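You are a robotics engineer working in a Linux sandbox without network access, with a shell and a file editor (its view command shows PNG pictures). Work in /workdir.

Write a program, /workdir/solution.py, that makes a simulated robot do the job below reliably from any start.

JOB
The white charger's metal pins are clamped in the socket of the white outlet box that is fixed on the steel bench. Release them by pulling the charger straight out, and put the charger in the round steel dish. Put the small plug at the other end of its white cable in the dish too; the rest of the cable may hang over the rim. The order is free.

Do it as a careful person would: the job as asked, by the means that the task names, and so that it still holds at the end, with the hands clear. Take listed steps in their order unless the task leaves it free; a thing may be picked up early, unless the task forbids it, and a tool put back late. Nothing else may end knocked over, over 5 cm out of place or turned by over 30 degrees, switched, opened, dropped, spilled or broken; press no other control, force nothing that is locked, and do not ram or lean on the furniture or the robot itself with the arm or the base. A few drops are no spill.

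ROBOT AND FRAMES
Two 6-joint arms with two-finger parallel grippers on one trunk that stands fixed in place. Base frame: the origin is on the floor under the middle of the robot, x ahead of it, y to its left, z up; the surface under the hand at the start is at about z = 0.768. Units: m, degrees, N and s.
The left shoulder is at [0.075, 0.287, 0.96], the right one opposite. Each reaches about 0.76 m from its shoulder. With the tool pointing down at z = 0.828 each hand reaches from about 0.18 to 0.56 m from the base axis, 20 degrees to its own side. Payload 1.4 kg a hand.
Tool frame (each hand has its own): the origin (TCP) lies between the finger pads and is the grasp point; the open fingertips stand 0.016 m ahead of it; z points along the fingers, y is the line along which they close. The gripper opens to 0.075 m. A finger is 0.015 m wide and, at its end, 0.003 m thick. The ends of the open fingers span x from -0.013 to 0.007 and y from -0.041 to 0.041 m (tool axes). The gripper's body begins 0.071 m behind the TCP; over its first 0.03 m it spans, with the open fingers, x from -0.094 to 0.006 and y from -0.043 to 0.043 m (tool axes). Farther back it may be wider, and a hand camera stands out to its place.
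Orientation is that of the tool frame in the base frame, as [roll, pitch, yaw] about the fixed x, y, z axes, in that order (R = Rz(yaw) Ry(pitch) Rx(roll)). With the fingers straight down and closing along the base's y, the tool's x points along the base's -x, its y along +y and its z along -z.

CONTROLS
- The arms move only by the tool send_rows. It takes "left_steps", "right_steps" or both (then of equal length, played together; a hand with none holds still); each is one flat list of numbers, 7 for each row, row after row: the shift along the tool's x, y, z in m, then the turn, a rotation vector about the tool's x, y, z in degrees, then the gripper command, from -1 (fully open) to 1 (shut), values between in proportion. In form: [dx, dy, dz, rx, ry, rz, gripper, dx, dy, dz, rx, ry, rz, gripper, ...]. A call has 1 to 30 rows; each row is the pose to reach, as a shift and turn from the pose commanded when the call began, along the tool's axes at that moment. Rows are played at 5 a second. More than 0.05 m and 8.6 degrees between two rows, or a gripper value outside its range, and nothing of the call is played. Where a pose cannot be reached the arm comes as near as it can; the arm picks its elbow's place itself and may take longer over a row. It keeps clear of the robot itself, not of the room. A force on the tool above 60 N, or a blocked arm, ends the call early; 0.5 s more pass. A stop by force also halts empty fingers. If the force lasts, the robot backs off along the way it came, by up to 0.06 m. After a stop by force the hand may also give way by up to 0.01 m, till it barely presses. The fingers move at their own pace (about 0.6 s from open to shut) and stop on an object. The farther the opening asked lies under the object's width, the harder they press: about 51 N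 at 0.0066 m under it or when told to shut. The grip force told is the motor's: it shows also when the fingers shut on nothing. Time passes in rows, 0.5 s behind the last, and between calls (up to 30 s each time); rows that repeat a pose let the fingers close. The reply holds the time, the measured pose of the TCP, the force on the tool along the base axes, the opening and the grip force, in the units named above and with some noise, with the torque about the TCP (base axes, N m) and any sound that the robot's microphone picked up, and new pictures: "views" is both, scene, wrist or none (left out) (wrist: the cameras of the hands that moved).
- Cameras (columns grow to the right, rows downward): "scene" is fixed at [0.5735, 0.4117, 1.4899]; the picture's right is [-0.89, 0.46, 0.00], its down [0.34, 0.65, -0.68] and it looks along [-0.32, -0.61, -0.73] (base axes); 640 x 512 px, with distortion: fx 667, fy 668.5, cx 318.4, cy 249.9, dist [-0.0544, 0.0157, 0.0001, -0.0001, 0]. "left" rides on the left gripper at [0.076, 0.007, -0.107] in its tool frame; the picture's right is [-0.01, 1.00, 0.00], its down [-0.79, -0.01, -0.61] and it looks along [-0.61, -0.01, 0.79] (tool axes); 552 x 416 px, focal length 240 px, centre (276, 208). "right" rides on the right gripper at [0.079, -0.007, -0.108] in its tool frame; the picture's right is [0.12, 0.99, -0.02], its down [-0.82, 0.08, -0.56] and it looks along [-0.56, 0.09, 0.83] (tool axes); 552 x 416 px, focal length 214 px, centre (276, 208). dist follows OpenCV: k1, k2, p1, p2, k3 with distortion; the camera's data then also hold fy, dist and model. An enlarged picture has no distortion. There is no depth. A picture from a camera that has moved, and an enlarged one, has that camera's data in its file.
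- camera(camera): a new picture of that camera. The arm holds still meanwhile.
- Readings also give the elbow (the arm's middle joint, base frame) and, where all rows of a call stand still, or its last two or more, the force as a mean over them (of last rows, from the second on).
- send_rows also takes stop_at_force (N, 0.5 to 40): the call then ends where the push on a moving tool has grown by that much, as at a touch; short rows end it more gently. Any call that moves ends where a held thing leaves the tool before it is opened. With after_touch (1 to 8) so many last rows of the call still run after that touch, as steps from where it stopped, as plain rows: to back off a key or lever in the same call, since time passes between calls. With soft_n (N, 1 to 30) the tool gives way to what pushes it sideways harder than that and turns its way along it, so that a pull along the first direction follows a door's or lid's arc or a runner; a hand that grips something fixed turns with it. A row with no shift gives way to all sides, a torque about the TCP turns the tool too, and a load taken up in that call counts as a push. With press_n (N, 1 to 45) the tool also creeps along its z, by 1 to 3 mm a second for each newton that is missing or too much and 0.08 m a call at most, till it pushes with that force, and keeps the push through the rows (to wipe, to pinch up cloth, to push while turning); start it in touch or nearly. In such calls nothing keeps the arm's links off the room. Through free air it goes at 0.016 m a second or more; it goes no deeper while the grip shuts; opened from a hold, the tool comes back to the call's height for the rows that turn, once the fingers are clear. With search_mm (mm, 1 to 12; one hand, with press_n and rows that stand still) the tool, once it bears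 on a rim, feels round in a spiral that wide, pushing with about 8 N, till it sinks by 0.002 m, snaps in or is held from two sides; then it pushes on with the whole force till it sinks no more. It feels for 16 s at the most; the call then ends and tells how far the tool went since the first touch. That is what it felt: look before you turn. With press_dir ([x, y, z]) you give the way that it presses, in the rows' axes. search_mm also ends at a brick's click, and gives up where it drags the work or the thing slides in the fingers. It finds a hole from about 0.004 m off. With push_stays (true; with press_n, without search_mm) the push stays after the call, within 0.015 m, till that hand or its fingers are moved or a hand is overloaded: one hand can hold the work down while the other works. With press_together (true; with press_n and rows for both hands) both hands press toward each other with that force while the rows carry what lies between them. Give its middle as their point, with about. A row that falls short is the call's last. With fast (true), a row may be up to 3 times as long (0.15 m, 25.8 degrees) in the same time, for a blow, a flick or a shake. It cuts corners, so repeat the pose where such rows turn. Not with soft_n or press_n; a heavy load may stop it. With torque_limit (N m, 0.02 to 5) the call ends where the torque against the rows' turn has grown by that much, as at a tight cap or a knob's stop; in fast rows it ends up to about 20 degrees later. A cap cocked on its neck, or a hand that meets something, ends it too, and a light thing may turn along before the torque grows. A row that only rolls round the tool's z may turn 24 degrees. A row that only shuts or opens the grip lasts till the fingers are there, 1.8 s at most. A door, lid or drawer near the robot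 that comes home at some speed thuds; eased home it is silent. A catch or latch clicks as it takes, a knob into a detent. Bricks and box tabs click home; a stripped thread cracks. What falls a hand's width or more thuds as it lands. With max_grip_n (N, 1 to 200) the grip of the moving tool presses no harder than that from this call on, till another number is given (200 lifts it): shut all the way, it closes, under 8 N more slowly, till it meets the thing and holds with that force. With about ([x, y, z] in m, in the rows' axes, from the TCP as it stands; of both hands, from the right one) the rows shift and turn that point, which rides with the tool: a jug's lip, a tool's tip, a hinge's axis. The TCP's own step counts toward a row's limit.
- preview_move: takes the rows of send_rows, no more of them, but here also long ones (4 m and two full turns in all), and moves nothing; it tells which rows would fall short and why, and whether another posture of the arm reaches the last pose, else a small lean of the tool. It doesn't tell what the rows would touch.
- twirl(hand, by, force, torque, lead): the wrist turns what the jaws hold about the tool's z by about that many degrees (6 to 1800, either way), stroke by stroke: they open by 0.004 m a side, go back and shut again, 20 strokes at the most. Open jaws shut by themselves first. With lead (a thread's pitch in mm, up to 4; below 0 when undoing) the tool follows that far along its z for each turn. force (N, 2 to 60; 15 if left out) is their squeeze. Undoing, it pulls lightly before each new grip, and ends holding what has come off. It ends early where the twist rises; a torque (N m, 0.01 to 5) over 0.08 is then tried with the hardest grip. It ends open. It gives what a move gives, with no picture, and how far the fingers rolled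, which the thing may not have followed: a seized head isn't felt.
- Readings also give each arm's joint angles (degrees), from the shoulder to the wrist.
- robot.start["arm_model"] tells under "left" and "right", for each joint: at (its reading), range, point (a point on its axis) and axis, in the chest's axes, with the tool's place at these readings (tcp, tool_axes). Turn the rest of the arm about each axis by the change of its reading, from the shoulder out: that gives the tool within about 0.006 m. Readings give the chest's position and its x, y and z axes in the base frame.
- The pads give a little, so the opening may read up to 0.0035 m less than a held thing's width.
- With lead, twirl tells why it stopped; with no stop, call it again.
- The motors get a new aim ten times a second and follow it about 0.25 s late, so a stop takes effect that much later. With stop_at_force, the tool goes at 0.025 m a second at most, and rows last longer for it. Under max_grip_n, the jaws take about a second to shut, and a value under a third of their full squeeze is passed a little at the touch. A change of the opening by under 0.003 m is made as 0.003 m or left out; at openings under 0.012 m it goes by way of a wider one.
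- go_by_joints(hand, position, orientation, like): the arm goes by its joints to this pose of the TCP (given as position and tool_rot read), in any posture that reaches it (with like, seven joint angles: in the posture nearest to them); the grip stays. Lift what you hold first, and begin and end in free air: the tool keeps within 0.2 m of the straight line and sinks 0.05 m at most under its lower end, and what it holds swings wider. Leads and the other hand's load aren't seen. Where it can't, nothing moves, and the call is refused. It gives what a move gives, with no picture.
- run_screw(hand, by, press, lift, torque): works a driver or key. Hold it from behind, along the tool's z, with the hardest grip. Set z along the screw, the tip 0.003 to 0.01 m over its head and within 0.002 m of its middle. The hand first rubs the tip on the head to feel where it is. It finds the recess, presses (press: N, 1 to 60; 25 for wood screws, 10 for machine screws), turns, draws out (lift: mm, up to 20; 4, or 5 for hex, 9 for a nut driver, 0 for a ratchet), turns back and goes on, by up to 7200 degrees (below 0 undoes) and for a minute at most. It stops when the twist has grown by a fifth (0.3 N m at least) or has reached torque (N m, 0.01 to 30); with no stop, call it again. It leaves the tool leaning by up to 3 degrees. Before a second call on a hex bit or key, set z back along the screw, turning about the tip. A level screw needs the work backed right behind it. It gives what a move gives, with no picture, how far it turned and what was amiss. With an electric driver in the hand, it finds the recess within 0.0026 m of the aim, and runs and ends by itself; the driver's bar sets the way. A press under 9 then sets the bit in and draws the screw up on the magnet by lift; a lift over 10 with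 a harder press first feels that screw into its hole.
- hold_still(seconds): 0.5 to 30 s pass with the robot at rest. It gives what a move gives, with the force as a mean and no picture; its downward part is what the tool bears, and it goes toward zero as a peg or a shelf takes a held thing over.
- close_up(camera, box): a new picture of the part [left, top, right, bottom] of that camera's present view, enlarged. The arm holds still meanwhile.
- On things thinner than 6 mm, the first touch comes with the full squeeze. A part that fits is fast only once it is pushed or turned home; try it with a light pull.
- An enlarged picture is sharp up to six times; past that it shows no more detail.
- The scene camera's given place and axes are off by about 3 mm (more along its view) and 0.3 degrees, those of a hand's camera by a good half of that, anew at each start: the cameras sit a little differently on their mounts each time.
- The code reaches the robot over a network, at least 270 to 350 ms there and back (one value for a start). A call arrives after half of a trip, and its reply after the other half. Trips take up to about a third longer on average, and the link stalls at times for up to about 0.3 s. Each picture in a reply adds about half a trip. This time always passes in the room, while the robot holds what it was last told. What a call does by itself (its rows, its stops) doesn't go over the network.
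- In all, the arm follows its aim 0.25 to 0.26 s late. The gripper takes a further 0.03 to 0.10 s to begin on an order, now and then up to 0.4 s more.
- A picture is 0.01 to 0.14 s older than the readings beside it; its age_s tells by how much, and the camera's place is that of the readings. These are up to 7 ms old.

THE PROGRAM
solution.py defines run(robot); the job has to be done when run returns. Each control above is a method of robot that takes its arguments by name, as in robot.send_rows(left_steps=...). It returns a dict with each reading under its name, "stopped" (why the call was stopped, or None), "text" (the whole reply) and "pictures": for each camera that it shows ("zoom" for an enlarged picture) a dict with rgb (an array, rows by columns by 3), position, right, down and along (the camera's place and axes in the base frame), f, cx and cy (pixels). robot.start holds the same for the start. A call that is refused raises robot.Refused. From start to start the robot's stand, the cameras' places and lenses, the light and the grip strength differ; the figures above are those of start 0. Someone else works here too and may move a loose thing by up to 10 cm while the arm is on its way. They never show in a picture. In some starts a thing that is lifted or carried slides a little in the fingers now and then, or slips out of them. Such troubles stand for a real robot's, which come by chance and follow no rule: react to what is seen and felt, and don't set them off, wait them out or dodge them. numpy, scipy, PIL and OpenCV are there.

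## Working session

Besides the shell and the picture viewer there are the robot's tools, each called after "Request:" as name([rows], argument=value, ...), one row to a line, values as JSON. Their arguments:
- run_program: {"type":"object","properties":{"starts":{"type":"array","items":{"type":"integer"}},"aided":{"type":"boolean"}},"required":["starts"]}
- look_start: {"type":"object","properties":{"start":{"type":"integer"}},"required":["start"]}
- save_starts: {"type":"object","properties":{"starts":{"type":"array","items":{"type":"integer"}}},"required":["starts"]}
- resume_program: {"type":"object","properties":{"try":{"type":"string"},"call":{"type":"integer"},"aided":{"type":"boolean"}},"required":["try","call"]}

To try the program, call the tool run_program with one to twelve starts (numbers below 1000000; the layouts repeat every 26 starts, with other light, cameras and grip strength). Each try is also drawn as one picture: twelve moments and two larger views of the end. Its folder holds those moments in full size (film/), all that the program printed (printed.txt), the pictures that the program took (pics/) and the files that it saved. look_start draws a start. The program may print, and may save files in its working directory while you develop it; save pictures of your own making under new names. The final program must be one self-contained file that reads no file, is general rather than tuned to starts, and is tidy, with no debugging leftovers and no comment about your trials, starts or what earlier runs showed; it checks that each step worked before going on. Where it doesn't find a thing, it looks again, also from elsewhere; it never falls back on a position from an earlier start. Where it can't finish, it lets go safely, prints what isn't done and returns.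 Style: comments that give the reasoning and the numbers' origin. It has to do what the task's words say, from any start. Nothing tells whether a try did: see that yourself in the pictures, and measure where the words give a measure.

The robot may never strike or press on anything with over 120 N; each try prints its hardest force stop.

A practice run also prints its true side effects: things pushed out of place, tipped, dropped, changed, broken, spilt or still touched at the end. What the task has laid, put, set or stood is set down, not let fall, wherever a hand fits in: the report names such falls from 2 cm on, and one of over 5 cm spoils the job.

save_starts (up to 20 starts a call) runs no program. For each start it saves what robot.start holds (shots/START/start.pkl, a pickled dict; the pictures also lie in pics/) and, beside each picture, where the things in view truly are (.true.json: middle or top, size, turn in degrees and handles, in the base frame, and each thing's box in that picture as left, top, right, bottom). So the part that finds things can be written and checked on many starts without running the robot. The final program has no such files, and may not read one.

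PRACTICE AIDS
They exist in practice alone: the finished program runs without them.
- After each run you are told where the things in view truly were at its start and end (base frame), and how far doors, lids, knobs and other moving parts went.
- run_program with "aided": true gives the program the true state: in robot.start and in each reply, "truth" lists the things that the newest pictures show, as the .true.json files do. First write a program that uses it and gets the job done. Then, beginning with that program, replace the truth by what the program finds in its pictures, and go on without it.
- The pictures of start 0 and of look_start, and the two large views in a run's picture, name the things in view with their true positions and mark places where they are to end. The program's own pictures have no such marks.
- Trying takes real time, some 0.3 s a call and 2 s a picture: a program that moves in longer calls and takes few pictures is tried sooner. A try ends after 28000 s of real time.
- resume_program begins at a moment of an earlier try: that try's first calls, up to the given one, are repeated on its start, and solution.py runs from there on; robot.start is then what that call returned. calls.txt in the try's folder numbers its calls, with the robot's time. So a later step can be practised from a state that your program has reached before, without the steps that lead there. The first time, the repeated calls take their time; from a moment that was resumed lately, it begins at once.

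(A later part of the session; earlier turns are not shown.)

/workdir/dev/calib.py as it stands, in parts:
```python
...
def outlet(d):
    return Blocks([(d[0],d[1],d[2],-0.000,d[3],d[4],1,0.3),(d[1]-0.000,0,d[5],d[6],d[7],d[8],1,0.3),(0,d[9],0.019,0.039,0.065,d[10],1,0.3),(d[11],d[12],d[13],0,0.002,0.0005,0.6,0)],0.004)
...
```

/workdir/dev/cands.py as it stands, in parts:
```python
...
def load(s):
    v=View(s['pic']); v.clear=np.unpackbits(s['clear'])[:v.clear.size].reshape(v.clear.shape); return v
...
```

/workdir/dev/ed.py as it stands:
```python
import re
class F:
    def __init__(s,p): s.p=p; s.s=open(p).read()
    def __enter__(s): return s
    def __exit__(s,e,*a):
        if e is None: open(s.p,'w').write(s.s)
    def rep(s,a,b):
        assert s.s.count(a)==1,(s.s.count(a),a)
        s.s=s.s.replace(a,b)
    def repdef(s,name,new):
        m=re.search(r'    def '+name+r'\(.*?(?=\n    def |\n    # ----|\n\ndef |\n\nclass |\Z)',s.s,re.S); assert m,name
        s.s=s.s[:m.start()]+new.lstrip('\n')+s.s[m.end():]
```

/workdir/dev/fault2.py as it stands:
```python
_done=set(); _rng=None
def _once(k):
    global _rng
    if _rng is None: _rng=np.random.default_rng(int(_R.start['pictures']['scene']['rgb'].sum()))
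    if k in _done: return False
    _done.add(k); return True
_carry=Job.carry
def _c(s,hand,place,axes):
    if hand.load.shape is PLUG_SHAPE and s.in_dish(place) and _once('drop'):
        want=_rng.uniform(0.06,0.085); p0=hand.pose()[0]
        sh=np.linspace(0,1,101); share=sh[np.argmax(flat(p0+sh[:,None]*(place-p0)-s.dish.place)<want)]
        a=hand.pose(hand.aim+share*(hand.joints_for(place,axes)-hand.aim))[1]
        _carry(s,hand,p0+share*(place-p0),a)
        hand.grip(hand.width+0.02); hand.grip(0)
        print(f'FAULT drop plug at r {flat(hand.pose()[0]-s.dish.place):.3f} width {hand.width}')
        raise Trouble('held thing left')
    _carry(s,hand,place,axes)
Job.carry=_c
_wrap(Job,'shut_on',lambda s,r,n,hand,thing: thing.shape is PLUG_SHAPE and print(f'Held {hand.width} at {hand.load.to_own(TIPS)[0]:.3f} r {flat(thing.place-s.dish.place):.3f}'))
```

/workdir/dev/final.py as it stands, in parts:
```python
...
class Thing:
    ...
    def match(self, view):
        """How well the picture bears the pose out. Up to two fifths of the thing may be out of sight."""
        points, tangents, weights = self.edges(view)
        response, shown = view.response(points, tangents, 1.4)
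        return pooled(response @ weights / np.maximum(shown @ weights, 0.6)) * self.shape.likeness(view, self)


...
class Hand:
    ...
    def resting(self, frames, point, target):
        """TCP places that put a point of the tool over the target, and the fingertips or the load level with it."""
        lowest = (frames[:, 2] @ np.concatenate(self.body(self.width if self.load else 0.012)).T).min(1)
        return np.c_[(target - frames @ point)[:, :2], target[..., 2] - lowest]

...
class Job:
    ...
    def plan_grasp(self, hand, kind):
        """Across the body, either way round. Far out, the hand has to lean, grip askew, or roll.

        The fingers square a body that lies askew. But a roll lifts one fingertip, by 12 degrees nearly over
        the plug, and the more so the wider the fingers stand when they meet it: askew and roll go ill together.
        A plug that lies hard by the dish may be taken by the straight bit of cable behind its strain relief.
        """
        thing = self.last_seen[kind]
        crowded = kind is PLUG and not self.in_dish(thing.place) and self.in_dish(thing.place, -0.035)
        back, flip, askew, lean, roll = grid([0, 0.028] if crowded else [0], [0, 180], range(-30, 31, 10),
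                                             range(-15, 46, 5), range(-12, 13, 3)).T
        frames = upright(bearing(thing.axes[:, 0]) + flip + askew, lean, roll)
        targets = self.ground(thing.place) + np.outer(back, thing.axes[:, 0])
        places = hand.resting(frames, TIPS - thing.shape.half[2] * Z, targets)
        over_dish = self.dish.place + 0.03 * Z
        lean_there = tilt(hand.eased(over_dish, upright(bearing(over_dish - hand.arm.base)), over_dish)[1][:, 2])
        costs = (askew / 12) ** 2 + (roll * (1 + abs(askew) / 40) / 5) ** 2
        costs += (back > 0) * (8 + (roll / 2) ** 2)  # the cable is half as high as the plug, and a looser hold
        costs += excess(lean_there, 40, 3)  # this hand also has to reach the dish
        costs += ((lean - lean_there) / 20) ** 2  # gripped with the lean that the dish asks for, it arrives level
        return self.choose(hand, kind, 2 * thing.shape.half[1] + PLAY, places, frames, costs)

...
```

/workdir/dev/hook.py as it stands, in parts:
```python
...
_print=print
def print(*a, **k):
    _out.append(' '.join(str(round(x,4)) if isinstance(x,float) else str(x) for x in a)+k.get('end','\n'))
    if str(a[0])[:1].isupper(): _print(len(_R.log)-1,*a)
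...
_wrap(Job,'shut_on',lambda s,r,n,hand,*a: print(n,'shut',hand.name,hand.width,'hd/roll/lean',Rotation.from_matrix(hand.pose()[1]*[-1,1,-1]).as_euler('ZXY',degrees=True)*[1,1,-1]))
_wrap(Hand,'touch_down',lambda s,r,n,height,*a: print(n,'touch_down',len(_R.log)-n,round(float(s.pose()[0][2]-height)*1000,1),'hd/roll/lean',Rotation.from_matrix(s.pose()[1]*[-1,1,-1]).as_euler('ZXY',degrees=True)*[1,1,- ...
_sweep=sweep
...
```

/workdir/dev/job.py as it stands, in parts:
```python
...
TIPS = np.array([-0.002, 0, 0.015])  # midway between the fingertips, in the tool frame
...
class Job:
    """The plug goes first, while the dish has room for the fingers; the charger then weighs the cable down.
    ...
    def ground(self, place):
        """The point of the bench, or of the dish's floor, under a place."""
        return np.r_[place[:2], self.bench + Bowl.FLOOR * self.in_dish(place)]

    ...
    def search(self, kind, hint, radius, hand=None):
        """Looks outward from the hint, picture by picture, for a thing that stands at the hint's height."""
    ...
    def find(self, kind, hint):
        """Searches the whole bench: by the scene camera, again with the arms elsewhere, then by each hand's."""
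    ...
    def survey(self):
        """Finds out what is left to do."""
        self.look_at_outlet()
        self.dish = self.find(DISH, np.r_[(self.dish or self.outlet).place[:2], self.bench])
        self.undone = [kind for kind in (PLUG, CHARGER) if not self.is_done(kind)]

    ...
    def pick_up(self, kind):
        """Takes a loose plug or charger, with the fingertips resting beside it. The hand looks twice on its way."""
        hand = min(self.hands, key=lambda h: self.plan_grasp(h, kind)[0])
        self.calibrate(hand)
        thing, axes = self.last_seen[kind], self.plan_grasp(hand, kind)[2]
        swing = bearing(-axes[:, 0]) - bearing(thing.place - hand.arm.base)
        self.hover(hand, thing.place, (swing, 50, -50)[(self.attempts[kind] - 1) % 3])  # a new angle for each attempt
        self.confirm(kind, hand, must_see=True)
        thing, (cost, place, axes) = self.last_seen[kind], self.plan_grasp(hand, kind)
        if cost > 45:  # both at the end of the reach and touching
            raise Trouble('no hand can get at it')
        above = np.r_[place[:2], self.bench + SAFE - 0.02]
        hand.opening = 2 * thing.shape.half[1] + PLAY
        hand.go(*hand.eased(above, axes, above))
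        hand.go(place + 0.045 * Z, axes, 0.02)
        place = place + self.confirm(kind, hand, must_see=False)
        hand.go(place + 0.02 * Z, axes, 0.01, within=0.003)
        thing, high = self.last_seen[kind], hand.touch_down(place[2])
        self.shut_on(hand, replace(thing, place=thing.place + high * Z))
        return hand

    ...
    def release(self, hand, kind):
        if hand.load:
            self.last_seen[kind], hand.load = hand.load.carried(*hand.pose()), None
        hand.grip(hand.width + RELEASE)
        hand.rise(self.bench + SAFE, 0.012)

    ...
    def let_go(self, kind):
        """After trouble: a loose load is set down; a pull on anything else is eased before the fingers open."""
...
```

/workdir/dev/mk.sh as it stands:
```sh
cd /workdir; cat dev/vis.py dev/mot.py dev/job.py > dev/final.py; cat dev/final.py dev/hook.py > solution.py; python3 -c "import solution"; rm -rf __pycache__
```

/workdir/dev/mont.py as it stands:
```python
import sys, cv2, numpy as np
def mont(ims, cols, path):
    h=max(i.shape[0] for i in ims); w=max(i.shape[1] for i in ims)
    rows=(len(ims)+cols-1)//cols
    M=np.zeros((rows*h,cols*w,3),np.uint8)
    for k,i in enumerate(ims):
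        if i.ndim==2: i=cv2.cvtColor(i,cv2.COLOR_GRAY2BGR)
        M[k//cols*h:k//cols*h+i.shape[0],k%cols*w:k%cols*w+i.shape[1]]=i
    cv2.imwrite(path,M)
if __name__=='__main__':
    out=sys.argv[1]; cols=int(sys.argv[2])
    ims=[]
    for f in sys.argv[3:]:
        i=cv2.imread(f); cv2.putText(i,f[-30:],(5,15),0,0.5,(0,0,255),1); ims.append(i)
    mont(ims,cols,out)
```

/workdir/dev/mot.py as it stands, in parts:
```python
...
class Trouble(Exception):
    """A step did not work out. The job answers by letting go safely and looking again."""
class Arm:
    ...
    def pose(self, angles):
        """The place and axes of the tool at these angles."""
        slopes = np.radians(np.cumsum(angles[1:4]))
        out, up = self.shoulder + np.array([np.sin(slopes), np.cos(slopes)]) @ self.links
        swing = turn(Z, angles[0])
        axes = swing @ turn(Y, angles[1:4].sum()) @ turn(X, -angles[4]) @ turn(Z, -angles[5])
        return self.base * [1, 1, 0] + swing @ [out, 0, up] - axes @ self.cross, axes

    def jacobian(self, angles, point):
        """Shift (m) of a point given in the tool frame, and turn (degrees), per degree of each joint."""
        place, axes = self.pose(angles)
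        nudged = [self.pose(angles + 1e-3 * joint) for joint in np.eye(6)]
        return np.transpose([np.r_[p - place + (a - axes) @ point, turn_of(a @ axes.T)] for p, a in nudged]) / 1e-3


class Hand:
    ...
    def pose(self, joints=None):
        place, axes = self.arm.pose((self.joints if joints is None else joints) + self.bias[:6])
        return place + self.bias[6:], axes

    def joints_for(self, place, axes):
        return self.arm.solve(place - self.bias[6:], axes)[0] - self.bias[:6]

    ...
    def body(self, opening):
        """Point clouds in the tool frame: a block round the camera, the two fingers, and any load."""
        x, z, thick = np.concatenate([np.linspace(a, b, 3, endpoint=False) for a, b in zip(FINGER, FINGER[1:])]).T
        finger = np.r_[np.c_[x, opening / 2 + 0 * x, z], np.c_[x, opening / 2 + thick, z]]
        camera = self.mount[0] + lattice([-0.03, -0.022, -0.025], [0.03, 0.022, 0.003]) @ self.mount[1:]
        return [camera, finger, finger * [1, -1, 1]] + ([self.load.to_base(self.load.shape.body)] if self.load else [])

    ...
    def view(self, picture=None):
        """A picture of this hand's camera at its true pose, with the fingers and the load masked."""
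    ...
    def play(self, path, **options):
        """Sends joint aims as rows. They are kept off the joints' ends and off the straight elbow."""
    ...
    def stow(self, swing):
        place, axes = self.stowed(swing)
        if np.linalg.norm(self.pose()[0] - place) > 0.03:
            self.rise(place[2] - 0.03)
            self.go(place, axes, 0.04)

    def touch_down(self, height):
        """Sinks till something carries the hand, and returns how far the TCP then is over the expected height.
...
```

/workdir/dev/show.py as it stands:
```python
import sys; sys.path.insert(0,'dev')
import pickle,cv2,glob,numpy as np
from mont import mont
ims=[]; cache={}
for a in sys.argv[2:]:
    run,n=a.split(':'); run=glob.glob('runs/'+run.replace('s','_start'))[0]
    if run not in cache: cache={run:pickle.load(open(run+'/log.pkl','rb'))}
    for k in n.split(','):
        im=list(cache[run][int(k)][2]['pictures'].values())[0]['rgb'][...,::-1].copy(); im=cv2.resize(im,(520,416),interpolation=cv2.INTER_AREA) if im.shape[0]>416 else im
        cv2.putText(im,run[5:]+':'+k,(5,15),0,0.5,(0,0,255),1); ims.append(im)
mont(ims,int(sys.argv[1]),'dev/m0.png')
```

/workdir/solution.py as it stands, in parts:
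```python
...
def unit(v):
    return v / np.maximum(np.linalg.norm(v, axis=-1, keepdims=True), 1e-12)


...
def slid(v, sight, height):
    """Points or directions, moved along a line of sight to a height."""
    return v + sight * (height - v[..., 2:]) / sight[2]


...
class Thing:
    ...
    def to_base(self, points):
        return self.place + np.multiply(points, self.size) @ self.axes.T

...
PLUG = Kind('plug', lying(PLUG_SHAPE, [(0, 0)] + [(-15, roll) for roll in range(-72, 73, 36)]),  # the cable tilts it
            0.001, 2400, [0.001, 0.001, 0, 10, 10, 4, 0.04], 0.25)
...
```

```bash
cd /workdir && python3 -B dev/show.py 3 030s195:38,41,44,39,42,45
```

```text
(no output)
```

View /workdir/dev/m0.png

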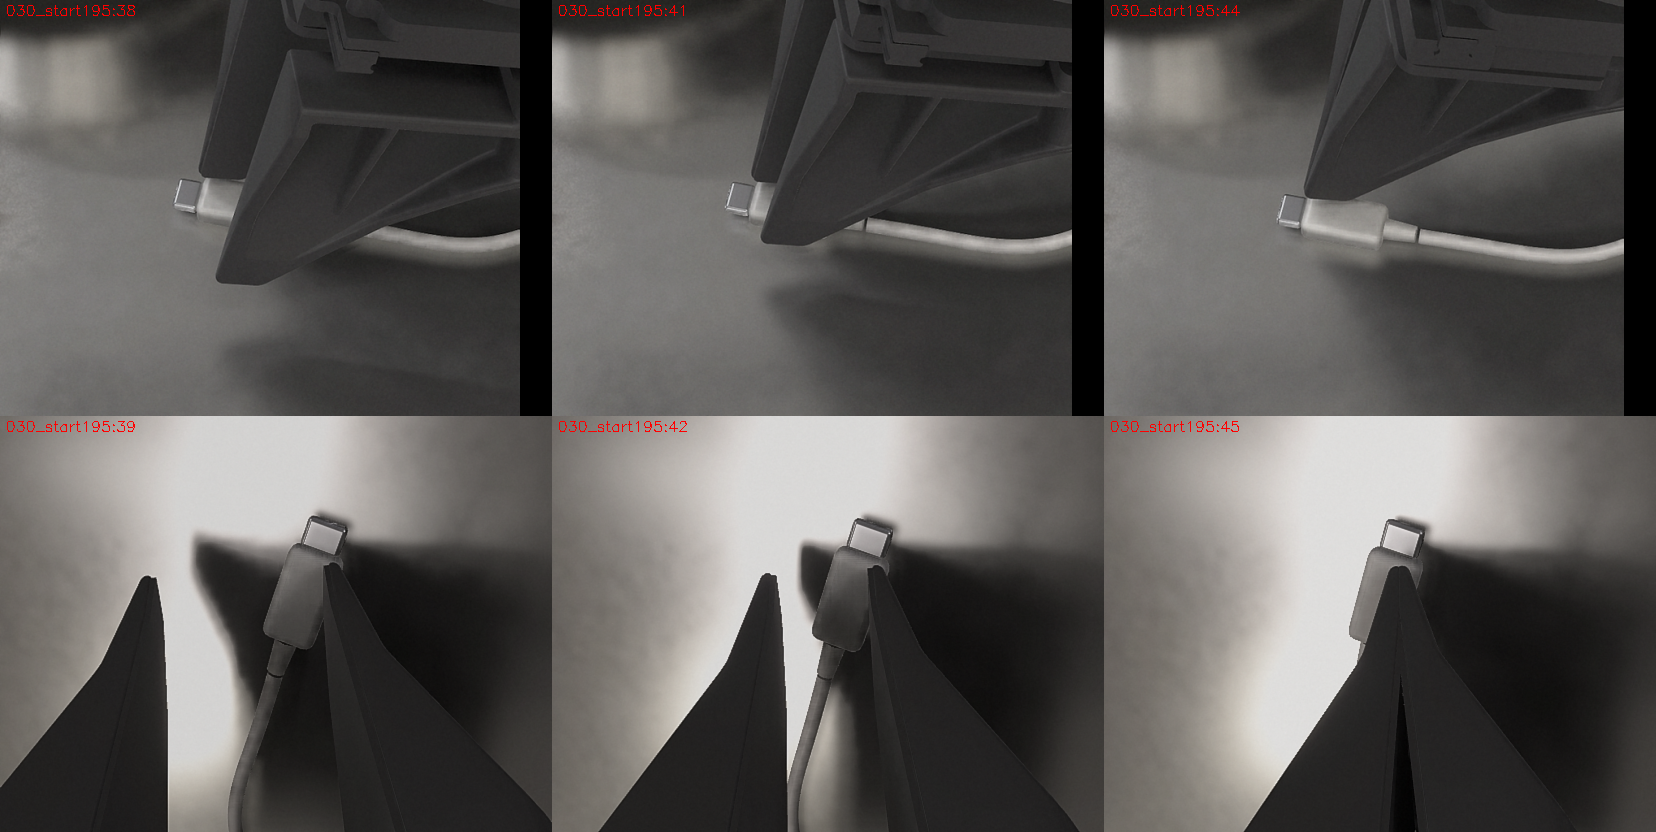

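```bash
cd /workdir && cat > dev/drift.py <<'E'
import pickle,numpy as np,glob,re,sys
from scipy.spatial.transform import Rotation as Ro
rows=[]
for d in sorted(sum((glob.glob(f'runs/{a}_start*') for a in sys.argv[1:]),[])):
    L=pickle.load(open(d+'/log.pkl','rb')); lines=open(d+'/trace.txt').read().split('\n')
    for i,l in enumerate(lines):
        m=re.match(r'(\d+) touch_down (\d+) (\S+)',l)
        if not m: continue
        n,k=int(m[1]),int(m[2]); h='left' if 'left_steps' in L[n][1] else 'right'
        def tip(j):
            r=L[j][2]; return np.array(r[h+'_position'])+Ro.from_euler('xyz',r[h+'_tool_rot'],degrees=True).apply([0,0,0.015])
        a,b=tip(n-1),tip(n+k-1); base=np.array([0.075,0.287*(1 if h=='left' else -1)])
        v=a[:2]-base; r=np.linalg.norm(v); v/=r; dd=(b-a)[:2]*1000
        pick=L[n][1][h+'_steps'][6]<0.99
        rows.append((r,dd@v,dd@[-v[1],v[0]],pick,'shut '+h in lines[i+1],float(m[3]),k))
R=np.array(rows,float)
for lo,hi in ((0.2,0.42),(0.42,0.5),(0.5,0.56),(0.56,0.7)):
  for p in (1,0):
    s=R[(R[:,0]>=lo)&(R[:,0]<hi)&(R[:,3]==p)]
    if len(s): print(lo,hi,'pick' if p else 'set',len(s),'radial',s[:,1].mean().round(1),s[:,1].std().round(1),abs(s[:,1]).max().round(1),'tang',s[:,2].mean().round(1),s[:,2].std().round(1),'steps',s[:,6].mean().round(1))
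print(R[(R[:,3]==1)&(R[:,4]==0)].round(2))
E
OMP_NUM_THREADS=1 python3 -B dev/drift.py 024 025 026 027 028 029
OMP_NUM_THREADS=1 python3 -B - <<'E'
import pickle,numpy as np
L=pickle.load(open('runs/030_start195/log.pkl','rb'))
for i in range(18,44):
    n,k,r=L[i]
    if n=='send_rows': print(i,r.get('left_position'),r.get('left_tool_rot'),r.get('left_contact_force'),r['left_joint angles'])
E
```

```text
0.2 0.42 pick 15 radial 1.0 1.4 3.5 tang 0.1 0.3 steps 7.1
0.2 0.42 set 29 radial 2.2 1.8 7.5 tang -0.0 0.9 steps 7.7
0.42 0.5 pick 25 radial 2.0 1.5 5.4 tang 0.0 0.6 steps 7.6
0.42 0.5 set 34 radial 2.2 1.4 5.3 tang -0.4 0.5 steps 7.8
0.5 0.56 pick 18 radial 1.8 1.6 6.5 tang -0.1 0.6 steps 7.9
0.5 0.56 set 15 radial 4.2 3.0 13.6 tang -0.0 0.6 steps 7.7
0.56 0.7 pick 52 radial 2.7 2.3 10.2 tang 0.2 0.8 steps 8.1
0.56 0.7 set 19 radial 6.9 2.3 11.1 tang 0.1 0.6 steps 7.7
[[ 0.61  7.34 -1.02  1.    0.    7.7  11.  ]
 [ 0.61  6.93  0.31  1.    0.    6.7  11.  ]
 [ 0.58  3.   -0.49  1.    0.   -0.3   6.  ]
 [ 0.48  1.15 -0.89  1.    0.    2.4   7.  ]
 [ 0.48  5.12  0.77  1.    0.    3.3  10.  ]
 [ 0.47  0.9  -0.38  1.    0.   -1.4   9.  ]
 [ 0.46  3.74  0.52  1.    0.   -1.3   9.  ]
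 [ 0.61  7.41  1.16  1.    0.   12.    7.  ]
 [ 0.61  4.32  1.59  1.    0.    2.2   8.  ]
 [ 0.58 -1.18 -0.09  1.    0.    2.2   7.  ]
 [ 0.61  6.4  -0.6   1.    0.    7.9  10.  ]]
18 [0.6522, 0.1463, 0.9197] [-154.6, -15.9, -86.7] [-7.1, 1.6, -1.7] [8.2, 54.2, 0.0, 49.0, 48.4, 81.0, 107.4]
19 [0.6551, 0.1458, 0.8619] [-158.5, -15.3, -85.4] [-4.3, 0.6, 0.6] [8.2, 60.9, 0.0, 47.8, 46.6, 80.9, 107.7]
21 [0.6599, 0.147, 0.8398] [-158.2, -15.4, -85.3] [0.5, -0.6, 1.3] [8.0, 63.3, 0.0, 48.2, 43.5, 80.9, 107.7]
22 [0.6597, 0.1546, 0.8247] [-159.6, -14.9, -84.8] [-7.1, 1.0, -0.3] [7.3, 65.5, 0.0, 46.9, 44.2, 80.8, 107.1]
23 [0.6584, 0.154, 0.8201] [-159.7, -15.0, -85.0] [3.8, -1.7, -0.6] [7.3, 65.3, 0.0, 48.2, 43.1, 80.6, 107.0]
24 [0.6572, 0.1529, 0.8244] [-159.8, -15.0, -85.0] [7.2, -1.5, -2.1] [7.4, 64.8, 0.0, 48.2, 43.7, 80.6, 107.1]
25 [0.659, 0.1524, 0.8305] [-159.3, -15.1, -85.1] [-1.2, 0.8, -2.4] [7.5, 64.6, 0.0, 47.3, 44.2, 80.6, 107.1]
26 [0.6614, 0.1523, 0.8314] [-158.7, -15.2, -85.3] [5.7, -1.1, -1.8] [7.4, 64.7, 0.0, 47.3, 43.7, 80.6, 107.1]
27 [0.6632, 0.1527, 0.8314] [-158.2, -15.4, -85.4] [5.7, -2.0, -0.1] [7.4, 64.7, 0.0, 47.5, 42.9, 80.6, 107.1]
28 [0.6631, 0.1521, 0.8284] [-158.1, -15.4, -85.4] [1.9, -0.8, 0.1] [7.4, 64.7, 0.0, 48.2, 42.1, 80.6, 107.1]
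29 [0.6629, 0.1526, 0.8236] [-157.9, -15.4, -85.4] [-3.0, 1.0, 1.1] [7.4, 64.8, 0.0, 49.3, 40.8, 80.6, 107.1]
30 [0.6643, 0.152, 0.8242] [-157.4, -15.5, -85.6] [4.2, -0.3, 0.9] [7.4, 64.8, 0.0, 49.4, 40.2, 80.6, 107.1]
31 [0.6653, 0.1519, 0.8218] [-157.1, -15.6, -85.7] [3.3, -0.7, 3.6] [7.4, 64.8, 0.0, 50.0, 39.2, 80.6, 107.1]
32 [0.6651, 0.1517, 0.8211] [-157.1, -15.7, -85.7] [-1.2, 1.4, 4.0] [7.4, 64.9, 0.0, 50.1, 39.1, 80.6, 107.1]
33 [0.6651, 0.1512, 0.8206] [-157.0, -15.8, -85.8] [-2.5, 1.0, 4.1] [7.5, 64.9, 0.0, 50.3, 38.8, 80.4, 107.1]
34 [0.6655, 0.1528, 0.8202] [-157.0, -16.0, -85.8] [-5.7, 0.9, 4.6] [7.2, 64.9, 0.0, 50.3, 38.7, 80.1, 107.0]
35 [0.6654, 0.1512, 0.8201] [-157.0, -16.1, -85.9] [1.1, 0.7, 6.3] [7.4, 65.0, 0.0, 50.4, 38.5, 80.1, 107.1]
36 [0.6654, 0.151, 0.8206] [-157.0, -16.1, -85.9] [-0.1, 1.4, 5.3] [7.4, 64.9, 0.0, 50.4, 38.6, 80.0, 107.0]
37 [0.6646, 0.151, 0.8173] [-157.3, -15.9, -85.7] [-5.9, 1.5, 10.9] [7.4, 65.1, 0.0, 50.4, 38.6, 80.2, 107.2]
40 [0.6594, 0.1498, 0.815] [-158.7, -16.2, -85.8] [-8.0, 1.4, 9.7] [7.4, 65.4, 0.0, 50.1, 40.0, 79.5, 106.9]
43 [0.655, 0.1485, 0.8129] [-159.9, -16.6, -85.8] [-7.0, 1.9, 10.4] [7.4, 65.3, 0.0, 50.4, 40.8, 78.8, 106.8]
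```

```bash
cd /workdir && PYTHONPATH=dev python3 -B - <<'E'
from ed import F
with F('dev/mot.py') as f:
    f.repdef('touch_down','''    def touch_down(self, target):
        """Sinks till something carries the hand, and returns how far the TCP then is over the target.

        The force reading is too rough for this, but the soft arm just stops: 15 mm of aim beyond a touch
        press with some 4 N. Friction can hold it up as long, so a stop that comes early gets 30 mm.
        5 mm stay on a load; 10 mm stay on open fingers, to keep their tips down while they shut.
        While the loaded shoulder sticks, the other joints swing the tips outward. The light wrist undoes that.
        """
        aims, heights = [self.aim], [self.pose()[0][2] - target[2]]
        sway = self.arm.jacobian(self.joints, 0 * Z)[:2, 3]
        while heights[-1] > -0.02:
            place, axes = self.pose(self.aim)
            aim = self.joints_for(place - 0.005 * Z, axes)
            aim[3] += 0.7 * (target - self.pose()[0])[:2] @ sway / (sway @ sway)  # under 1, so as not to overshoot
            self.play([aim])
            aims.append(self.aim)
            heights.append(self.pose()[0][2] - target[2])
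            steps = 3 if heights[-1] < 0.008 else 6
            if len(heights) > steps and heights[-1 - steps] - heights[-1] < 0.0013 * steps:  # a quarter of the way
                touch = np.argmax(np.array(heights) < heights[-1] + 0.0012)
                self.play(aims[:touch + (2 if self.load else 3)][-1:])
                if heights[-1] > 0.02:
                    raise Trouble('something is in the way under the hand')
                return heights[-1]
        raise Trouble('nothing to touch where it was expected')
''')
with F('dev/job.py') as f:
    f.rep("thing, high = self.last_seen[kind], hand.touch_down(place[2])","thing, high = self.last_seen[kind], hand.touch_down(place)")
    f.rep("        hand.touch_down(place[2])","        hand.touch_down(place)")
with F('dev/hook.py') as f:
    f.rep("round(float(s.pose()[0][2]-height)*1000,1),","round(float(s.pose()[0][2]-height[2])*1000,1),'rad',round(float((s.pose()[0]-height)@unit((height-s.arm.base)*[1,1,0]))*1000,1),")
E
sh dev/mk.sh; tail -32 dev/mot.py | head -8; cat > dev/test13.py <<'E'
_res=[]; _last=[0]; _shut=Job.shut_on
def _s(s,hand,thing):
    p,a=hand.pose()
    f=s.search(PLUG,s.ground(thing.place),0.02,hand)
    t=[l for l in _out if 'touch_down' in l][-1].split()
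    y=None
    if f:
        eye=hand.view().eye; low=(p+np.concatenate(hand.body(hand.width))@a.T)[:,2].min()
        y=round(1000*(slid(f.place,f.place-eye,low+0.003)-p-a@TIPS)@a[:,1]*np.sign(a[2,1]),1)
    _res.append(f"n{t[2]} h{t[3]} rad{t[5]} roll {np.degrees(np.arcsin(a[2,1])):.0f} y {y}")
    if _last[0]:
        try: _shut(s,hand,thing)
        finally: _res.append(f'w {hand.width}')
Job.shut_on=_s
def _run(robot):
    j=Job(robot); j.survey(); hint=(j.outlet.to_base(0.2 * X) + j.dish.place) / 2; _res.clear()
    j.last_seen[PLUG]=j.find(PLUG,j.ground(hint))
    for m in (0,0,0,1):
        _last[0]=m; j.attempts[PLUG]=1
        try:
            h=j.pick_up(PLUG); j.release(h,PLUG)
        except Trouble as e:
            _res.append(str(e)); j.let_go(PLUG)
    for h in j.hands: h.stow(70)
    _print(' | '.join(_res))
E
cat dev/test13.py >> solution.py
```

```text
    def stow(self, swing):
        place, axes = self.stowed(swing)
        if np.linalg.norm(self.pose()[0] - place) > 0.03:
            self.rise(place[2] - 0.03)
            self.go(place, axes, 0.04)

    def touch_down(self, target):
```

Request:
run_program(starts=[117,2093,195,221], aided=true)

```text
start 117: the program ran to its end; ended at 210 s after 119 calls; force stops 0; side effects: none; picture: runs/031_start117/film.png
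truly, at the start (base frame, m): white charger middle [0.549, 0.3, 0.828], turned 92.0 degrees; steel parts dish middle [0.531, 0.094, 0.797], turned 92.0 degrees; charging plug middle [0.647, 0.162, 0.779], turned 175.0 degrees; spray button middle [0.272, -0.233, 0.899], slid to -0.0 (shut 0.0, open 0.005); screen cleaner bottle middle [0.272, -0.233, 0.831], turned 85.0 degrees; magnifying glass middle [0.596, -0.188, 0.785], turned -127.0 degrees
truly, at the end (base frame, m): white charger middle [0.549, 0.3, 0.828], turned 92.0 degrees; steel parts dish middle [0.531, 0.094, 0.797], turned 92.0 degrees; charging plug middle [0.659, 0.163, 0.779], turned -167.0 degrees; screen cleaner bottle middle [0.272, -0.233, 0.831], turned 85.0 degrees
truly, parts that move: spray button slides from 0 (shut) to 5 (open) mm: -0 at the start, -0 to -0 on the way, -0 at the end
n11 h1.0 rad0.6 roll -12 y None | n8 h1.1 rad-0.1 roll -12 y None | n8 h0.7 rad0.1 roll -12 y None | n10 h0.6 rad-0.9 roll -12 y None | w 0.0108
cpu 60
119 END charger r 207 dz 31 tilt 90; ng plug r 145 dz -18 tilt 90;

start 2093: the program ran to its end; ended at 189 s after 100 calls; force stops 0; side effects: none; picture: runs/031_start2093/film.png
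truly, at the start (base frame, m): white charger middle [0.549, 0.3, 0.828], turned 92.0 degrees; steel parts dish middle [0.531, 0.094, 0.797], turned 92.0 degrees; charging plug middle [0.647, 0.162, 0.779], turned 175.0 degrees; spray button middle [0.272, -0.233, 0.899], slid to -0.0 (shut 0.0, open 0.005); screen cleaner bottle middle [0.272, -0.233, 0.831], turned 85.0 degrees; magnifying glass middle [0.596, -0.188, 0.785], turned -127.0 degrees; blue phone back cover middle [0.744, -0.316, 0.779], turned 117.0 degrees; broken orange pick middle [0.738, -0.183, 0.776], turned 2.0 degrees; microfibre cloth middle [0.645, -0.612, 0.778], its own corners [[0.815, -0.776, 0.779], [0.808, -0.453, 0.78], [0.485, -0.454, 0.779], [0.492, -0.777, 0.781]], 100% lying open; new phone battery middle [0.774, -0.156, 0.777], turned 63.0 degrees; blue opening pick middle [0.741, -0.071, 0.776], turned 91.0 degrees
truly, at the end (base frame, m): white charger middle [0.549, 0.3, 0.828], turned 92.0 degrees; steel parts dish middle [0.531, 0.094, 0.797], turned 92.0 degrees; charging plug middle [0.656, 0.163, 0.779], turned -168.0 degrees; spray button middle [0.272, -0.233, 0.899], slid to -0.0 (shut 0.0, open 0.005); screen cleaner bottle middle [0.272, -0.233, 0.831], turned 85.0 degrees
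truly, parts that move: spray button slides from 0 (shut) to 5 (open) mm: -0 at the start, -0 to -0 on the way, -0 at the end
n8 h2.8 rad1.3 roll -12 y None | n10 h3.3 rad0.1 roll -12 y None | n7 h2.9 rad0.6 roll -12 y None | n8 h2.8 rad-0.4 roll -12 y None | w 0.011
cpu 39
100 END charger r 207 dz 31 tilt 90; ng plug r 143 dz -18 tilt 90;

start 195: the program ran to its end; ended at 176 s after 100 calls; force stops 0; side effects: none; picture: runs/031_start195/film.png
truly, at the start (base frame, m): white charger middle [0.549, 0.3, 0.828], turned 92.0 degrees; steel parts dish middle [0.531, 0.094, 0.797], turned 92.0 degrees; charging plug middle [0.647, 0.162, 0.779], turned 175.0 degrees; spray button middle [0.272, -0.233, 0.899], slid to -0.0 (shut 0.0, open 0.005); screen cleaner bottle middle [0.272, -0.233, 0.831], turned 85.0 degrees; magnifying glass middle [0.596, -0.188, 0.785], turned -127.0 degrees; blue phone back cover middle [0.744, -0.316, 0.779], turned 117.0 degrees; broken orange pick middle [0.738, -0.183, 0.776], turned 2.0 degrees; microfibre cloth middle [0.645, -0.612, 0.778], its own corners [[0.815, -0.776, 0.779], [0.808, -0.453, 0.78], [0.485, -0.454, 0.779], [0.492, -0.777, 0.781]], 100% lying open; new phone battery middle [0.774, -0.156, 0.777], turned 63.0 degrees; blue opening pick middle [0.741, -0.071, 0.776], turned 91.0 degrees; white charging lead middle [0.696, 0.303, 0.781]
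truly, at the end (base frame, m): white charger middle [0.549, 0.3, 0.828], turned 92.0 degrees; steel parts dish middle [0.531, 0.094, 0.797], turned 92.0 degrees; charging plug middle [0.653, 0.164, 0.779], turned -170.0 degrees; spray button middle [0.272, -0.233, 0.899], slid to -0.0 (shut 0.0, open 0.005); screen cleaner bottle middle [0.272, -0.233, 0.831], turned 85.0 degrees
truly, parts that move: spray button slides from 0 (shut) to 5 (open) mm: -0 at the start, -0 to -0 on the way, -0 at the end
n8 h2.9 rad0.3 roll -12 y None | n8 h4.5 rad2.1 roll -13 y None | n10 h3.4 rad-0.3 roll -12 y None | n6 h3.9 rad0.8 roll -12 y None | w 0.0111
cpu 41
100 END charger r 207 dz 31 tilt 90; ng plug r 141 dz -18 tilt 90;

start 221: the program ran to its end; ended at 163 s after 89 calls; force stops 0; side effects: none; picture: runs/031_start221/film.png
truly, at the start (base frame, m): white charger middle [0.549, 0.3, 0.828], turned 92.0 degrees; steel parts dish middle [0.531, 0.094, 0.797], turned 92.0 degrees; charging plug middle [0.647, 0.162, 0.779], turned 175.0 degrees; spray button middle [0.272, -0.233, 0.899], slid to -0.0 (shut 0.0, open 0.005); screen cleaner bottle middle [0.272, -0.233, 0.831], turned 85.0 degrees; magnifying glass middle [0.596, -0.188, 0.785], turned -127.0 degrees
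truly, at the end (base frame, m): white charger middle [0.549, 0.3, 0.828], turned 92.0 degrees; steel parts dish middle [0.531, 0.094, 0.797], turned 92.0 degrees; charging plug middle [0.647, 0.164, 0.779], turned -172.0 degrees; spray button middle [0.272, -0.233, 0.899], slid to -0.0 (shut 0.0, open 0.005); screen cleaner bottle middle [0.272, -0.233, 0.831], turned 85.0 degrees
truly, parts that move: spray button slides from 0 (shut) to 5 (open) mm: -0 at the start, -0 to -0 on the way, -0 at the end
n6 h4.1 rad0.7 roll -9 y None | n7 h2.6 rad-0.2 roll -9 y -0.4 | n8 h2.4 rad0.7 roll -9 y -2.6 | n7 h3.0 rad1.4 roll -9 y -3.3 | w 0.0108
cpu 39
89 END charger r 207 dz 31 tilt 90; ng plug r 135 dz -18 tilt 90;
```

```bash
cd /workdir && a=""; for s in 117 2093 195 221; do n=$(grep -A1 touch_down runs/031_start$s/trace.txt | grep search | sed -n '1p;4p' | cut -d- -f1 | tr '\n' ',' | sed 's/,$//'); a="$a 031s$s:$n"; done; echo $a; python3 -B dev/show.py 4 $a; python3 -c "
import cv2; i=cv2.imread('dev/m0.png'); cv2.imwrite('dev/m0.png',cv2.resize(i,None,fx=0.6,fy=0.6,interpolation=cv2.INTER_AREA))"
```

```text
031s117:51,111 031s2093:32,92 031s195:31,92 031s221:28,81
```

View /workdir/dev/m0.png

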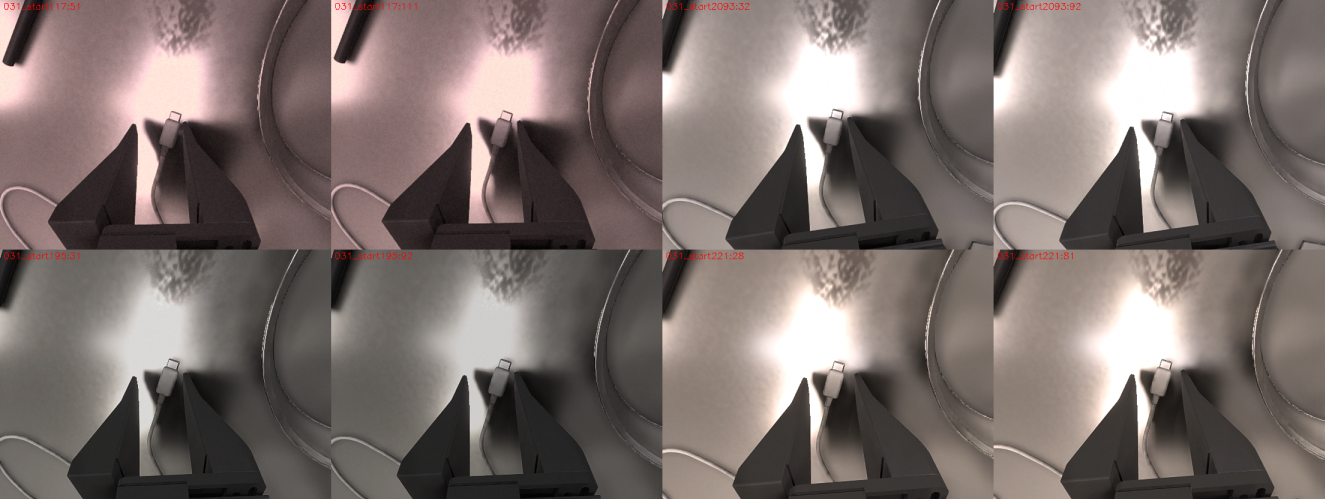

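```bash
cd /workdir && PYTHONPATH=dev python3 -B - <<'E'
from ed import F
with F('dev/job.py') as f:
    f.rep('''        places = hand.resting(frames, TIPS - thing.shape.half[2] * Z, targets)
''','''        targets[:, :2] -= 0.015 * frames[:, :2, 1] * frames[:, 2:, 1]  # up to 3 mm more room for a lower fingertip
        places = hand.resting(frames, TIPS - thing.shape.half[2] * Z, targets)
''')
E
sh dev/mk.sh; cat dev/fault2.py >> solution.py; awk 'length>120' dev/final.py; grep -n "plug" runs/028_start107/trace.txt | cut -c1-120 | sed -n 6,40p
```

```text
11:12 choose right plug 0.2
12:14-14 search plug 0.02 right 0.41 err [-6.4  5.9 -3.5] yaw 1 tilt 90
16:30 choose right plug 1.3
18:FAULT drop plug at r 0.087 width 0.0
19:With the plug: held thing left.
23:41-76 search plug 0.6 scene None true [0.485, -0.1, 0.764] -178.0 tilt 90
25:79-114 search plug 0.6 scene None true [0.485, -0.1, 0.764] -178.0 tilt 90
28:120-120 search plug 0.3 left 0.41 err [-2.9  8.5 -3.5] yaw 0 tilt 90
30:123 choose left plug 6.8
31:123 choose right plug 1.4
32:123 choose right plug 1.4
34:125-125 search plug 0.02 right None true [0.485, -0.1, 0.764] -178.0 tilt 90
35:126-129 search plug 0.12 scene None true [0.485, -0.1, 0.764] -178.0 tilt 90
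36:130-137 search plug 0.12 right None true [0.485, -0.1, 0.764] -178.0 tilt 90
37:138 choose right plug 1.8
39:141-141 search plug 0.02 right 0.27 err [-7.2  4.3 -3.5] yaw 1 tilt 90
43:152 choose right plug 1.7
50:170-170 search plug 0.06 scene 0.38 err [-8.7  5.9 -8. ] yaw 17 tilt 73
65:211-211 search plug 0.06 scene None true [0.491, -0.207, 0.779] -178.0 tilt 90
66:213-216 search plug 0.09 right None true [0.491, -0.207, 0.779] -178.0 tilt 90
67:218-222 search plug 0.09 right None true [0.491, -0.207, 0.779] -178.0 tilt 90
68:225-229 search plug 0.09 right None true [0.491, -0.207, 0.779] -178.0 tilt 90
70:232-250 search plug 0.3 scene None true [0.491, -0.207, 0.779] -178.0 tilt 90
71:The plug cannot be made out in the dish, but it was let go there and shows nowhere else.
73:END charger r 12 dz 10 tilt 86; ng plug r 35 dz -2 tilt 90;
```

Request:
run_program(starts=[108,117,109,111,112,115], aided=true)

```text
start 108: the program ran to its end; ended at 259 s after 134 calls; force stops 0; side effects: none; picture: runs/032_start108/film.png
truly, at the start (base frame, m): white charger middle [0.325, -0.009, 0.814], turned 140.0 degrees; steel parts dish middle [0.466, -0.16, 0.782], turned 140.0 degrees; charging plug middle [0.535, 0.001, 0.766], turned -116.0 degrees; white charging lead middle [0.447, 0.082, 0.768]; small dust brush middle [0.642, -0.045, 0.766], turned -51.0 degrees
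truly, at the end (base frame, m): white charger middle [0.467, -0.167, 0.789], turned -149.0 degrees; steel parts dish middle [0.466, -0.16, 0.782], turned 140.0 degrees; charging plug middle [0.446, -0.197, 0.781], turned -161.0 degrees; spray button middle [0.6, -0.518, 0.886], slid to -0.0 (shut 0.0, open 0.005); screen cleaner bottle middle [0.6, -0.518, 0.817], turned 166.0 degrees
truly, parts that move: spray button slides from 0 (shut) to 5 (open) mm: -0 at the start, -0 to -0 on the way, -0 at the end
26 Held 0.0105 at -0.003 r 0.170
30 FAULT drop plug at r 0.086 width 0.0
30 With the plug: held thing left.
64 Held 0.0015 at 0.025 r 0.094
cpu 61
134 END charger r 7 dz 7 tilt 89; ng plug r 42 dz -1 tilt 81;

start 117: the program ran to its end; ended at 1260 s after 442 calls; force stops 0; side effects: none; picture: runs/032_start117/film.png
truly, at the start (base frame, m): white charger middle [0.549, 0.3, 0.828], turned 92.0 degrees; steel parts dish middle [0.531, 0.094, 0.797], turned 92.0 degrees; charging plug middle [0.647, 0.162, 0.779], turned 175.0 degrees; spray button middle [0.272, -0.233, 0.899], slid to -0.0 (shut 0.0, open 0.005); screen cleaner bottle middle [0.272, -0.233, 0.831], turned 85.0 degrees; magnifying glass middle [0.596, -0.188, 0.785], turned -127.0 degrees
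truly, at the end (base frame, m): white charger middle [0.504, 0.114, 0.803], turned 122.0 degrees; steel parts dish middle [0.53, 0.095, 0.797], turned 92.0 degrees; charging plug middle [0.552, 0.105, 0.801], turned -128.0 degrees; spray button middle [0.272, -0.233, 0.899], slid to -0.0 (shut 0.0, open 0.005); screen cleaner bottle middle [0.272, -0.233, 0.831], turned 85.0 degrees; white charging lead middle [0.597, 0.211, 0.79]
truly, parts that move: spray button slides from 0 (shut) to 5 (open) mm: -0 at the start, -0 to -0 on the way, -0 at the end
44 Held 0.0108 at -0.002 r 0.147
48 FAULT drop plug at r 0.072 width 0.0
48 With the plug: held thing left.
173 With the plug: the hand's camera does not see it.
297 With the plug: the hand's camera does not see it.
363 With the plug: the fingers shut to 0.0000 m, so not on it.
392 With the plug: the fingers shut to 0.0042 m, so not on it.
421 Held 0.0105 at -0.003 r 0.107
cpu 790
442 END charger r 32 dz 6 tilt 90; ng plug r 24 dz 4 tilt 54;

start 109: the program ran to its end; ended at 371 s after 157 calls; force stops 0; side effects: none; picture: runs/032_start109/film.png
truly, at the start (base frame, m): white charger middle [0.351, 0.035, 0.813], turned 141.0 degrees; steel parts dish middle [0.495, -0.112, 0.782], turned 141.0 degrees; charging plug middle [0.51, 0.016, 0.765], turned 176.0 degrees; white charging lead middle [0.436, 0.158, 0.767]
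truly, at the end (base frame, m): white charger middle [0.496, -0.122, 0.792], turned -159.0 degrees; steel parts dish middle [0.496, -0.115, 0.782], turned 144.0 degrees; charging plug middle [0.471, -0.135, 0.78], turned 171.0 degrees; spray button middle [0.617, -0.565, 0.885], slid to -0.0 (shut 0.0, open 0.005); screen cleaner bottle middle [0.617, -0.565, 0.816], turned 96.0 degrees
truly, parts that move: spray button slides from 0 (shut) to 5 (open) mm: -0 at the start, -0 to -0 on the way, -0 at the end
27 Held 0.0105 at -0.002 r 0.121
31 FAULT drop plug at r 0.066 width 0.0
31 With the plug: held thing left.
78 Held 0.0105 at -0.003 r 0.090
cpu 118
157 END charger r 7 dz 10 tilt 84; ng plug r 32 dz -2 tilt 90;

start 111: the program ran to its end; ended at 793 s after 290 calls; force stops 0; side effects: none; picture: runs/032_start111/film.png
truly, at the start (base frame, m): white charger middle [0.32, -0.051, 0.818], turned 133.0 degrees; steel parts dish middle [0.443, -0.217, 0.786], turned 133.0 degrees; charging plug middle [0.497, -0.018, 0.769], turned -110.0 degrees; white charging lead middle [0.418, 0.049, 0.771]; small dust brush middle [0.592, -0.15, 0.77], turned -26.0 degrees
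truly, at the end (base frame, m): white charger middle [0.462, -0.229, 0.793], turned -171.0 degrees; steel parts dish middle [0.444, -0.224, 0.786], turned 127.0 degrees; charging plug middle [0.429, -0.255, 0.786], turned -166.0 degrees; spray button middle [0.506, -0.582, 0.889], slid to -0.0 (shut 0.0, open 0.005); screen cleaner bottle middle [0.506, -0.582, 0.821], turned 120.0 degrees
truly, parts that move: spray button slides from 0 (shut) to 5 (open) mm: -0 at the start, -0 to -0 on the way, -0 at the end
27 Held 0.0102 at -0.004 r 0.199
31 FAULT drop plug at r 0.067 width 0.0
31 With the plug: held thing left.
191 With the plug: the fingers shut to 0.0007 m, so not on it.
220 Held 0.0014 at 0.024 r 0.084
cpu 458
290 END charger r 19 dz 7 tilt 89; ng plug r 34 dz 0 tilt 73;

start 112: the program ran to its end; ended at 270 s after 137 calls; force stops 0; side effects: none; picture: runs/032_start112/film.png
truly, at the start (base frame, m): white charger middle [0.339, -0.028, 0.816], turned 136.0 degrees; steel parts dish middle [0.471, -0.187, 0.786], turned 136.0 degrees; charging plug middle [0.519, -0.078, 0.767], turned -140.0 degrees; white charging lead middle [0.48, 0.052, 0.77]
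truly, at the end (base frame, m): white charger middle [0.472, -0.193, 0.792], turned -160.0 degrees; steel parts dish middle [0.471, -0.187, 0.786], turned 136.0 degrees; charging plug middle [0.441, -0.218, 0.784], turned -174.0 degrees; screen cleaner bottle middle [0.563, -0.657, 0.819], turned 99.0 degrees
30 Held 0.0105 at -0.001 r 0.126
34 FAULT drop plug at r 0.084 width 0.0
34 With the plug: held thing left.
64 Held 0.0015 at 0.026 r 0.090
cpu 69
137 END charger r 6 dz 6 tilt 88; ng plug r 43 dz -2 tilt 77;

start 115: the program ran to its end; ended at 407 s after 171 calls; force stops 0; side effects: none; picture: runs/032_start115/film.png
truly, at the start (base frame, m): white charger middle [0.317, -0.057, 0.819], turned 131.0 degrees; steel parts dish middle [0.433, -0.228, 0.786], turned 131.0 degrees; charging plug middle [0.409, -0.06, 0.77], turned 171.0 degrees; white charging lead middle [0.448, 0.026, 0.773]; small dust brush middle [0.642, -0.175, 0.771], turned -64.0 degrees
truly, at the end (base frame, m): white charger middle [0.436, -0.262, 0.793], turned 104.0 degrees; steel parts dish middle [0.433, -0.228, 0.786], turned 131.0 degrees; charging plug middle [0.465, -0.231, 0.785], turned -149.0 degrees; spray button middle [0.45, -0.651, 0.89], slid to -0.0 (shut 0.0, open 0.005); screen cleaner bottle middle [0.45, -0.651, 0.822], turned -170.0 degrees; white charging lead middle [0.446, -0.145, 0.787]
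truly, parts that move: spray button slides from 0 (shut) to 5 (open) mm: -0 at the start, -0 to -0 on the way, -0 at the end
26 Held 0.0105 at 0.000 r 0.169
30 FAULT drop plug at r 0.061 width 0.0
30 With the plug: held thing left.
107 With the plug: the hand's camera does not see it.
135 Held 0.0105 at -0.002 r 0.092
cpu 154
171 END charger r 34 dz 7 tilt 90; ng plug r 32 dz -1 tilt 90;
```

```bash
cd /workdir && PYTHONPATH=dev python3 -B - <<'E'
from ed import F
with F('dev/job.py') as f:
    f.rep("A plug that lies hard by the dish may be taken by the straight bit of cable behind its strain relief.",
          "A plug that is nearer to the dish than the open fingers are wide may be taken by the straight bit of\n        cable just behind its strain relief.")
E
sh dev/mk.sh; diff dev/sol_024.py dev/final.py | grep '^>' | cut -c1-125; cp dev/final.py solution.py; cp dev/final.py dev/sol_033.py; awk 'length>120' solution.py; python3 -m pyflakes solution.py 2>/dev/null; grep -nE "open\(|pickle|truth|import " solution.py; md5sum solution.py
```

```text
> CABLE = 0.003  # its thickness
>                           (0.033, 0.05, CABLE, CABLE, 0.0014, 2)], spacing=0.003)
>                        (0.017, 0.032, CABLE, CABLE, 0.0014, 0.8)], spacing=0.0015)
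>     def touch_down(self, target):
>         """Sinks till something carries the hand, and returns how far the TCP then is over the target.
>         While the loaded shoulder sticks, the other joints swing the tips outward. The light wrist undoes that.
>         aims, heights = [self.aim], [self.pose()[0][2] - target[2]]
>         sway = self.arm.jacobian(self.joints, 0 * Z)[:2, 3]
>         while heights[-1] > -0.02:
>             aim = self.joints_for(place - 0.005 * Z, axes)
>             aim[3] += 0.7 * (target - self.pose()[0])[:2] @ sway / (sway @ sway)  # under 1, so as not to overshoot
>             self.play([aim])
>             heights.append(self.pose()[0][2] - target[2])
>             steps = 3 if heights[-1] < 0.008 else 6
>                 if heights[-1] > 0.02:
>                 return heights[-1]
>         """The least room that hand and load leave to the box, the dish's wall and other things, for each pose.
>         To a hand down on the bench the dish is a solid drum: a finger's wing that bore on the rim would tip it."""
>         room = np.min([thing.distance(points).min(1) for thing in (self.outlet, self.dish, *others)], axis=0)
>         points = self.dish.to_own(points)
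>         drum = np.maximum(flat(points) - Bowl.RADIUS, points[..., 2] - Bowl.HEIGHT).min(1)
>         return np.where((drum < 0) & (points[..., 2].min(1) < Bowl.FLOOR / 2), drum, room)
>         A plug that is nearer to the dish than the open fingers are wide may be taken by the straight bit of
>         cable just behind its strain relief.
>         crowded = kind is PLUG and not self.in_dish(thing.place) and self.in_dish(thing.place, -0.035)
>         back, flip, askew, lean, roll = grid([0, 0.028] if crowded else [0], [0, 180], range(-30, 31, 10),
>                                              range(-15, 46, 5), range(-12, 13, 3)).T
>         targets = self.ground(thing.place) + np.outer(back, thing.axes[:, 0])
>         targets[:, :2] -= 0.015 * frames[:, :2, 1] * frames[:, 2:, 1]  # up to 3 mm more room for a lower fingertip
>         places = hand.resting(frames, TIPS - thing.shape.half[2] * Z, targets)
>         costs += (back > 0) * (8 + (roll / 2) ** 2)  # the cable is half as high as the plug, and a looser hold
>         """Grips, checks by the opening that the thing is between the fingers, and notes how it is held."""
>         least = 2 * half[2] * 0.7 if held.to_own(TIPS)[0] < half[0] + 0.005 else CABLE / 3
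>         if not least < hand.width < 2 * half[1] + 0.003:  # the pads give, so it reads small
>             raise Trouble(f'the fingers shut to {hand.width:.4f} m, so not on it')
>         thing, high = self.last_seen[kind], hand.touch_down(place)
>         hand.touch_down(place)
>                     if hand.load and hand.width > CABLE / 3 and not fixed:
11:from contextlib import suppress
12:from dataclasses import dataclass, replace
14:import cv2
15:import numpy as np
16:from scipy.spatial.transform import Rotation
af72b623a7dd55e45c812e62e5f011bd  solution.py
```

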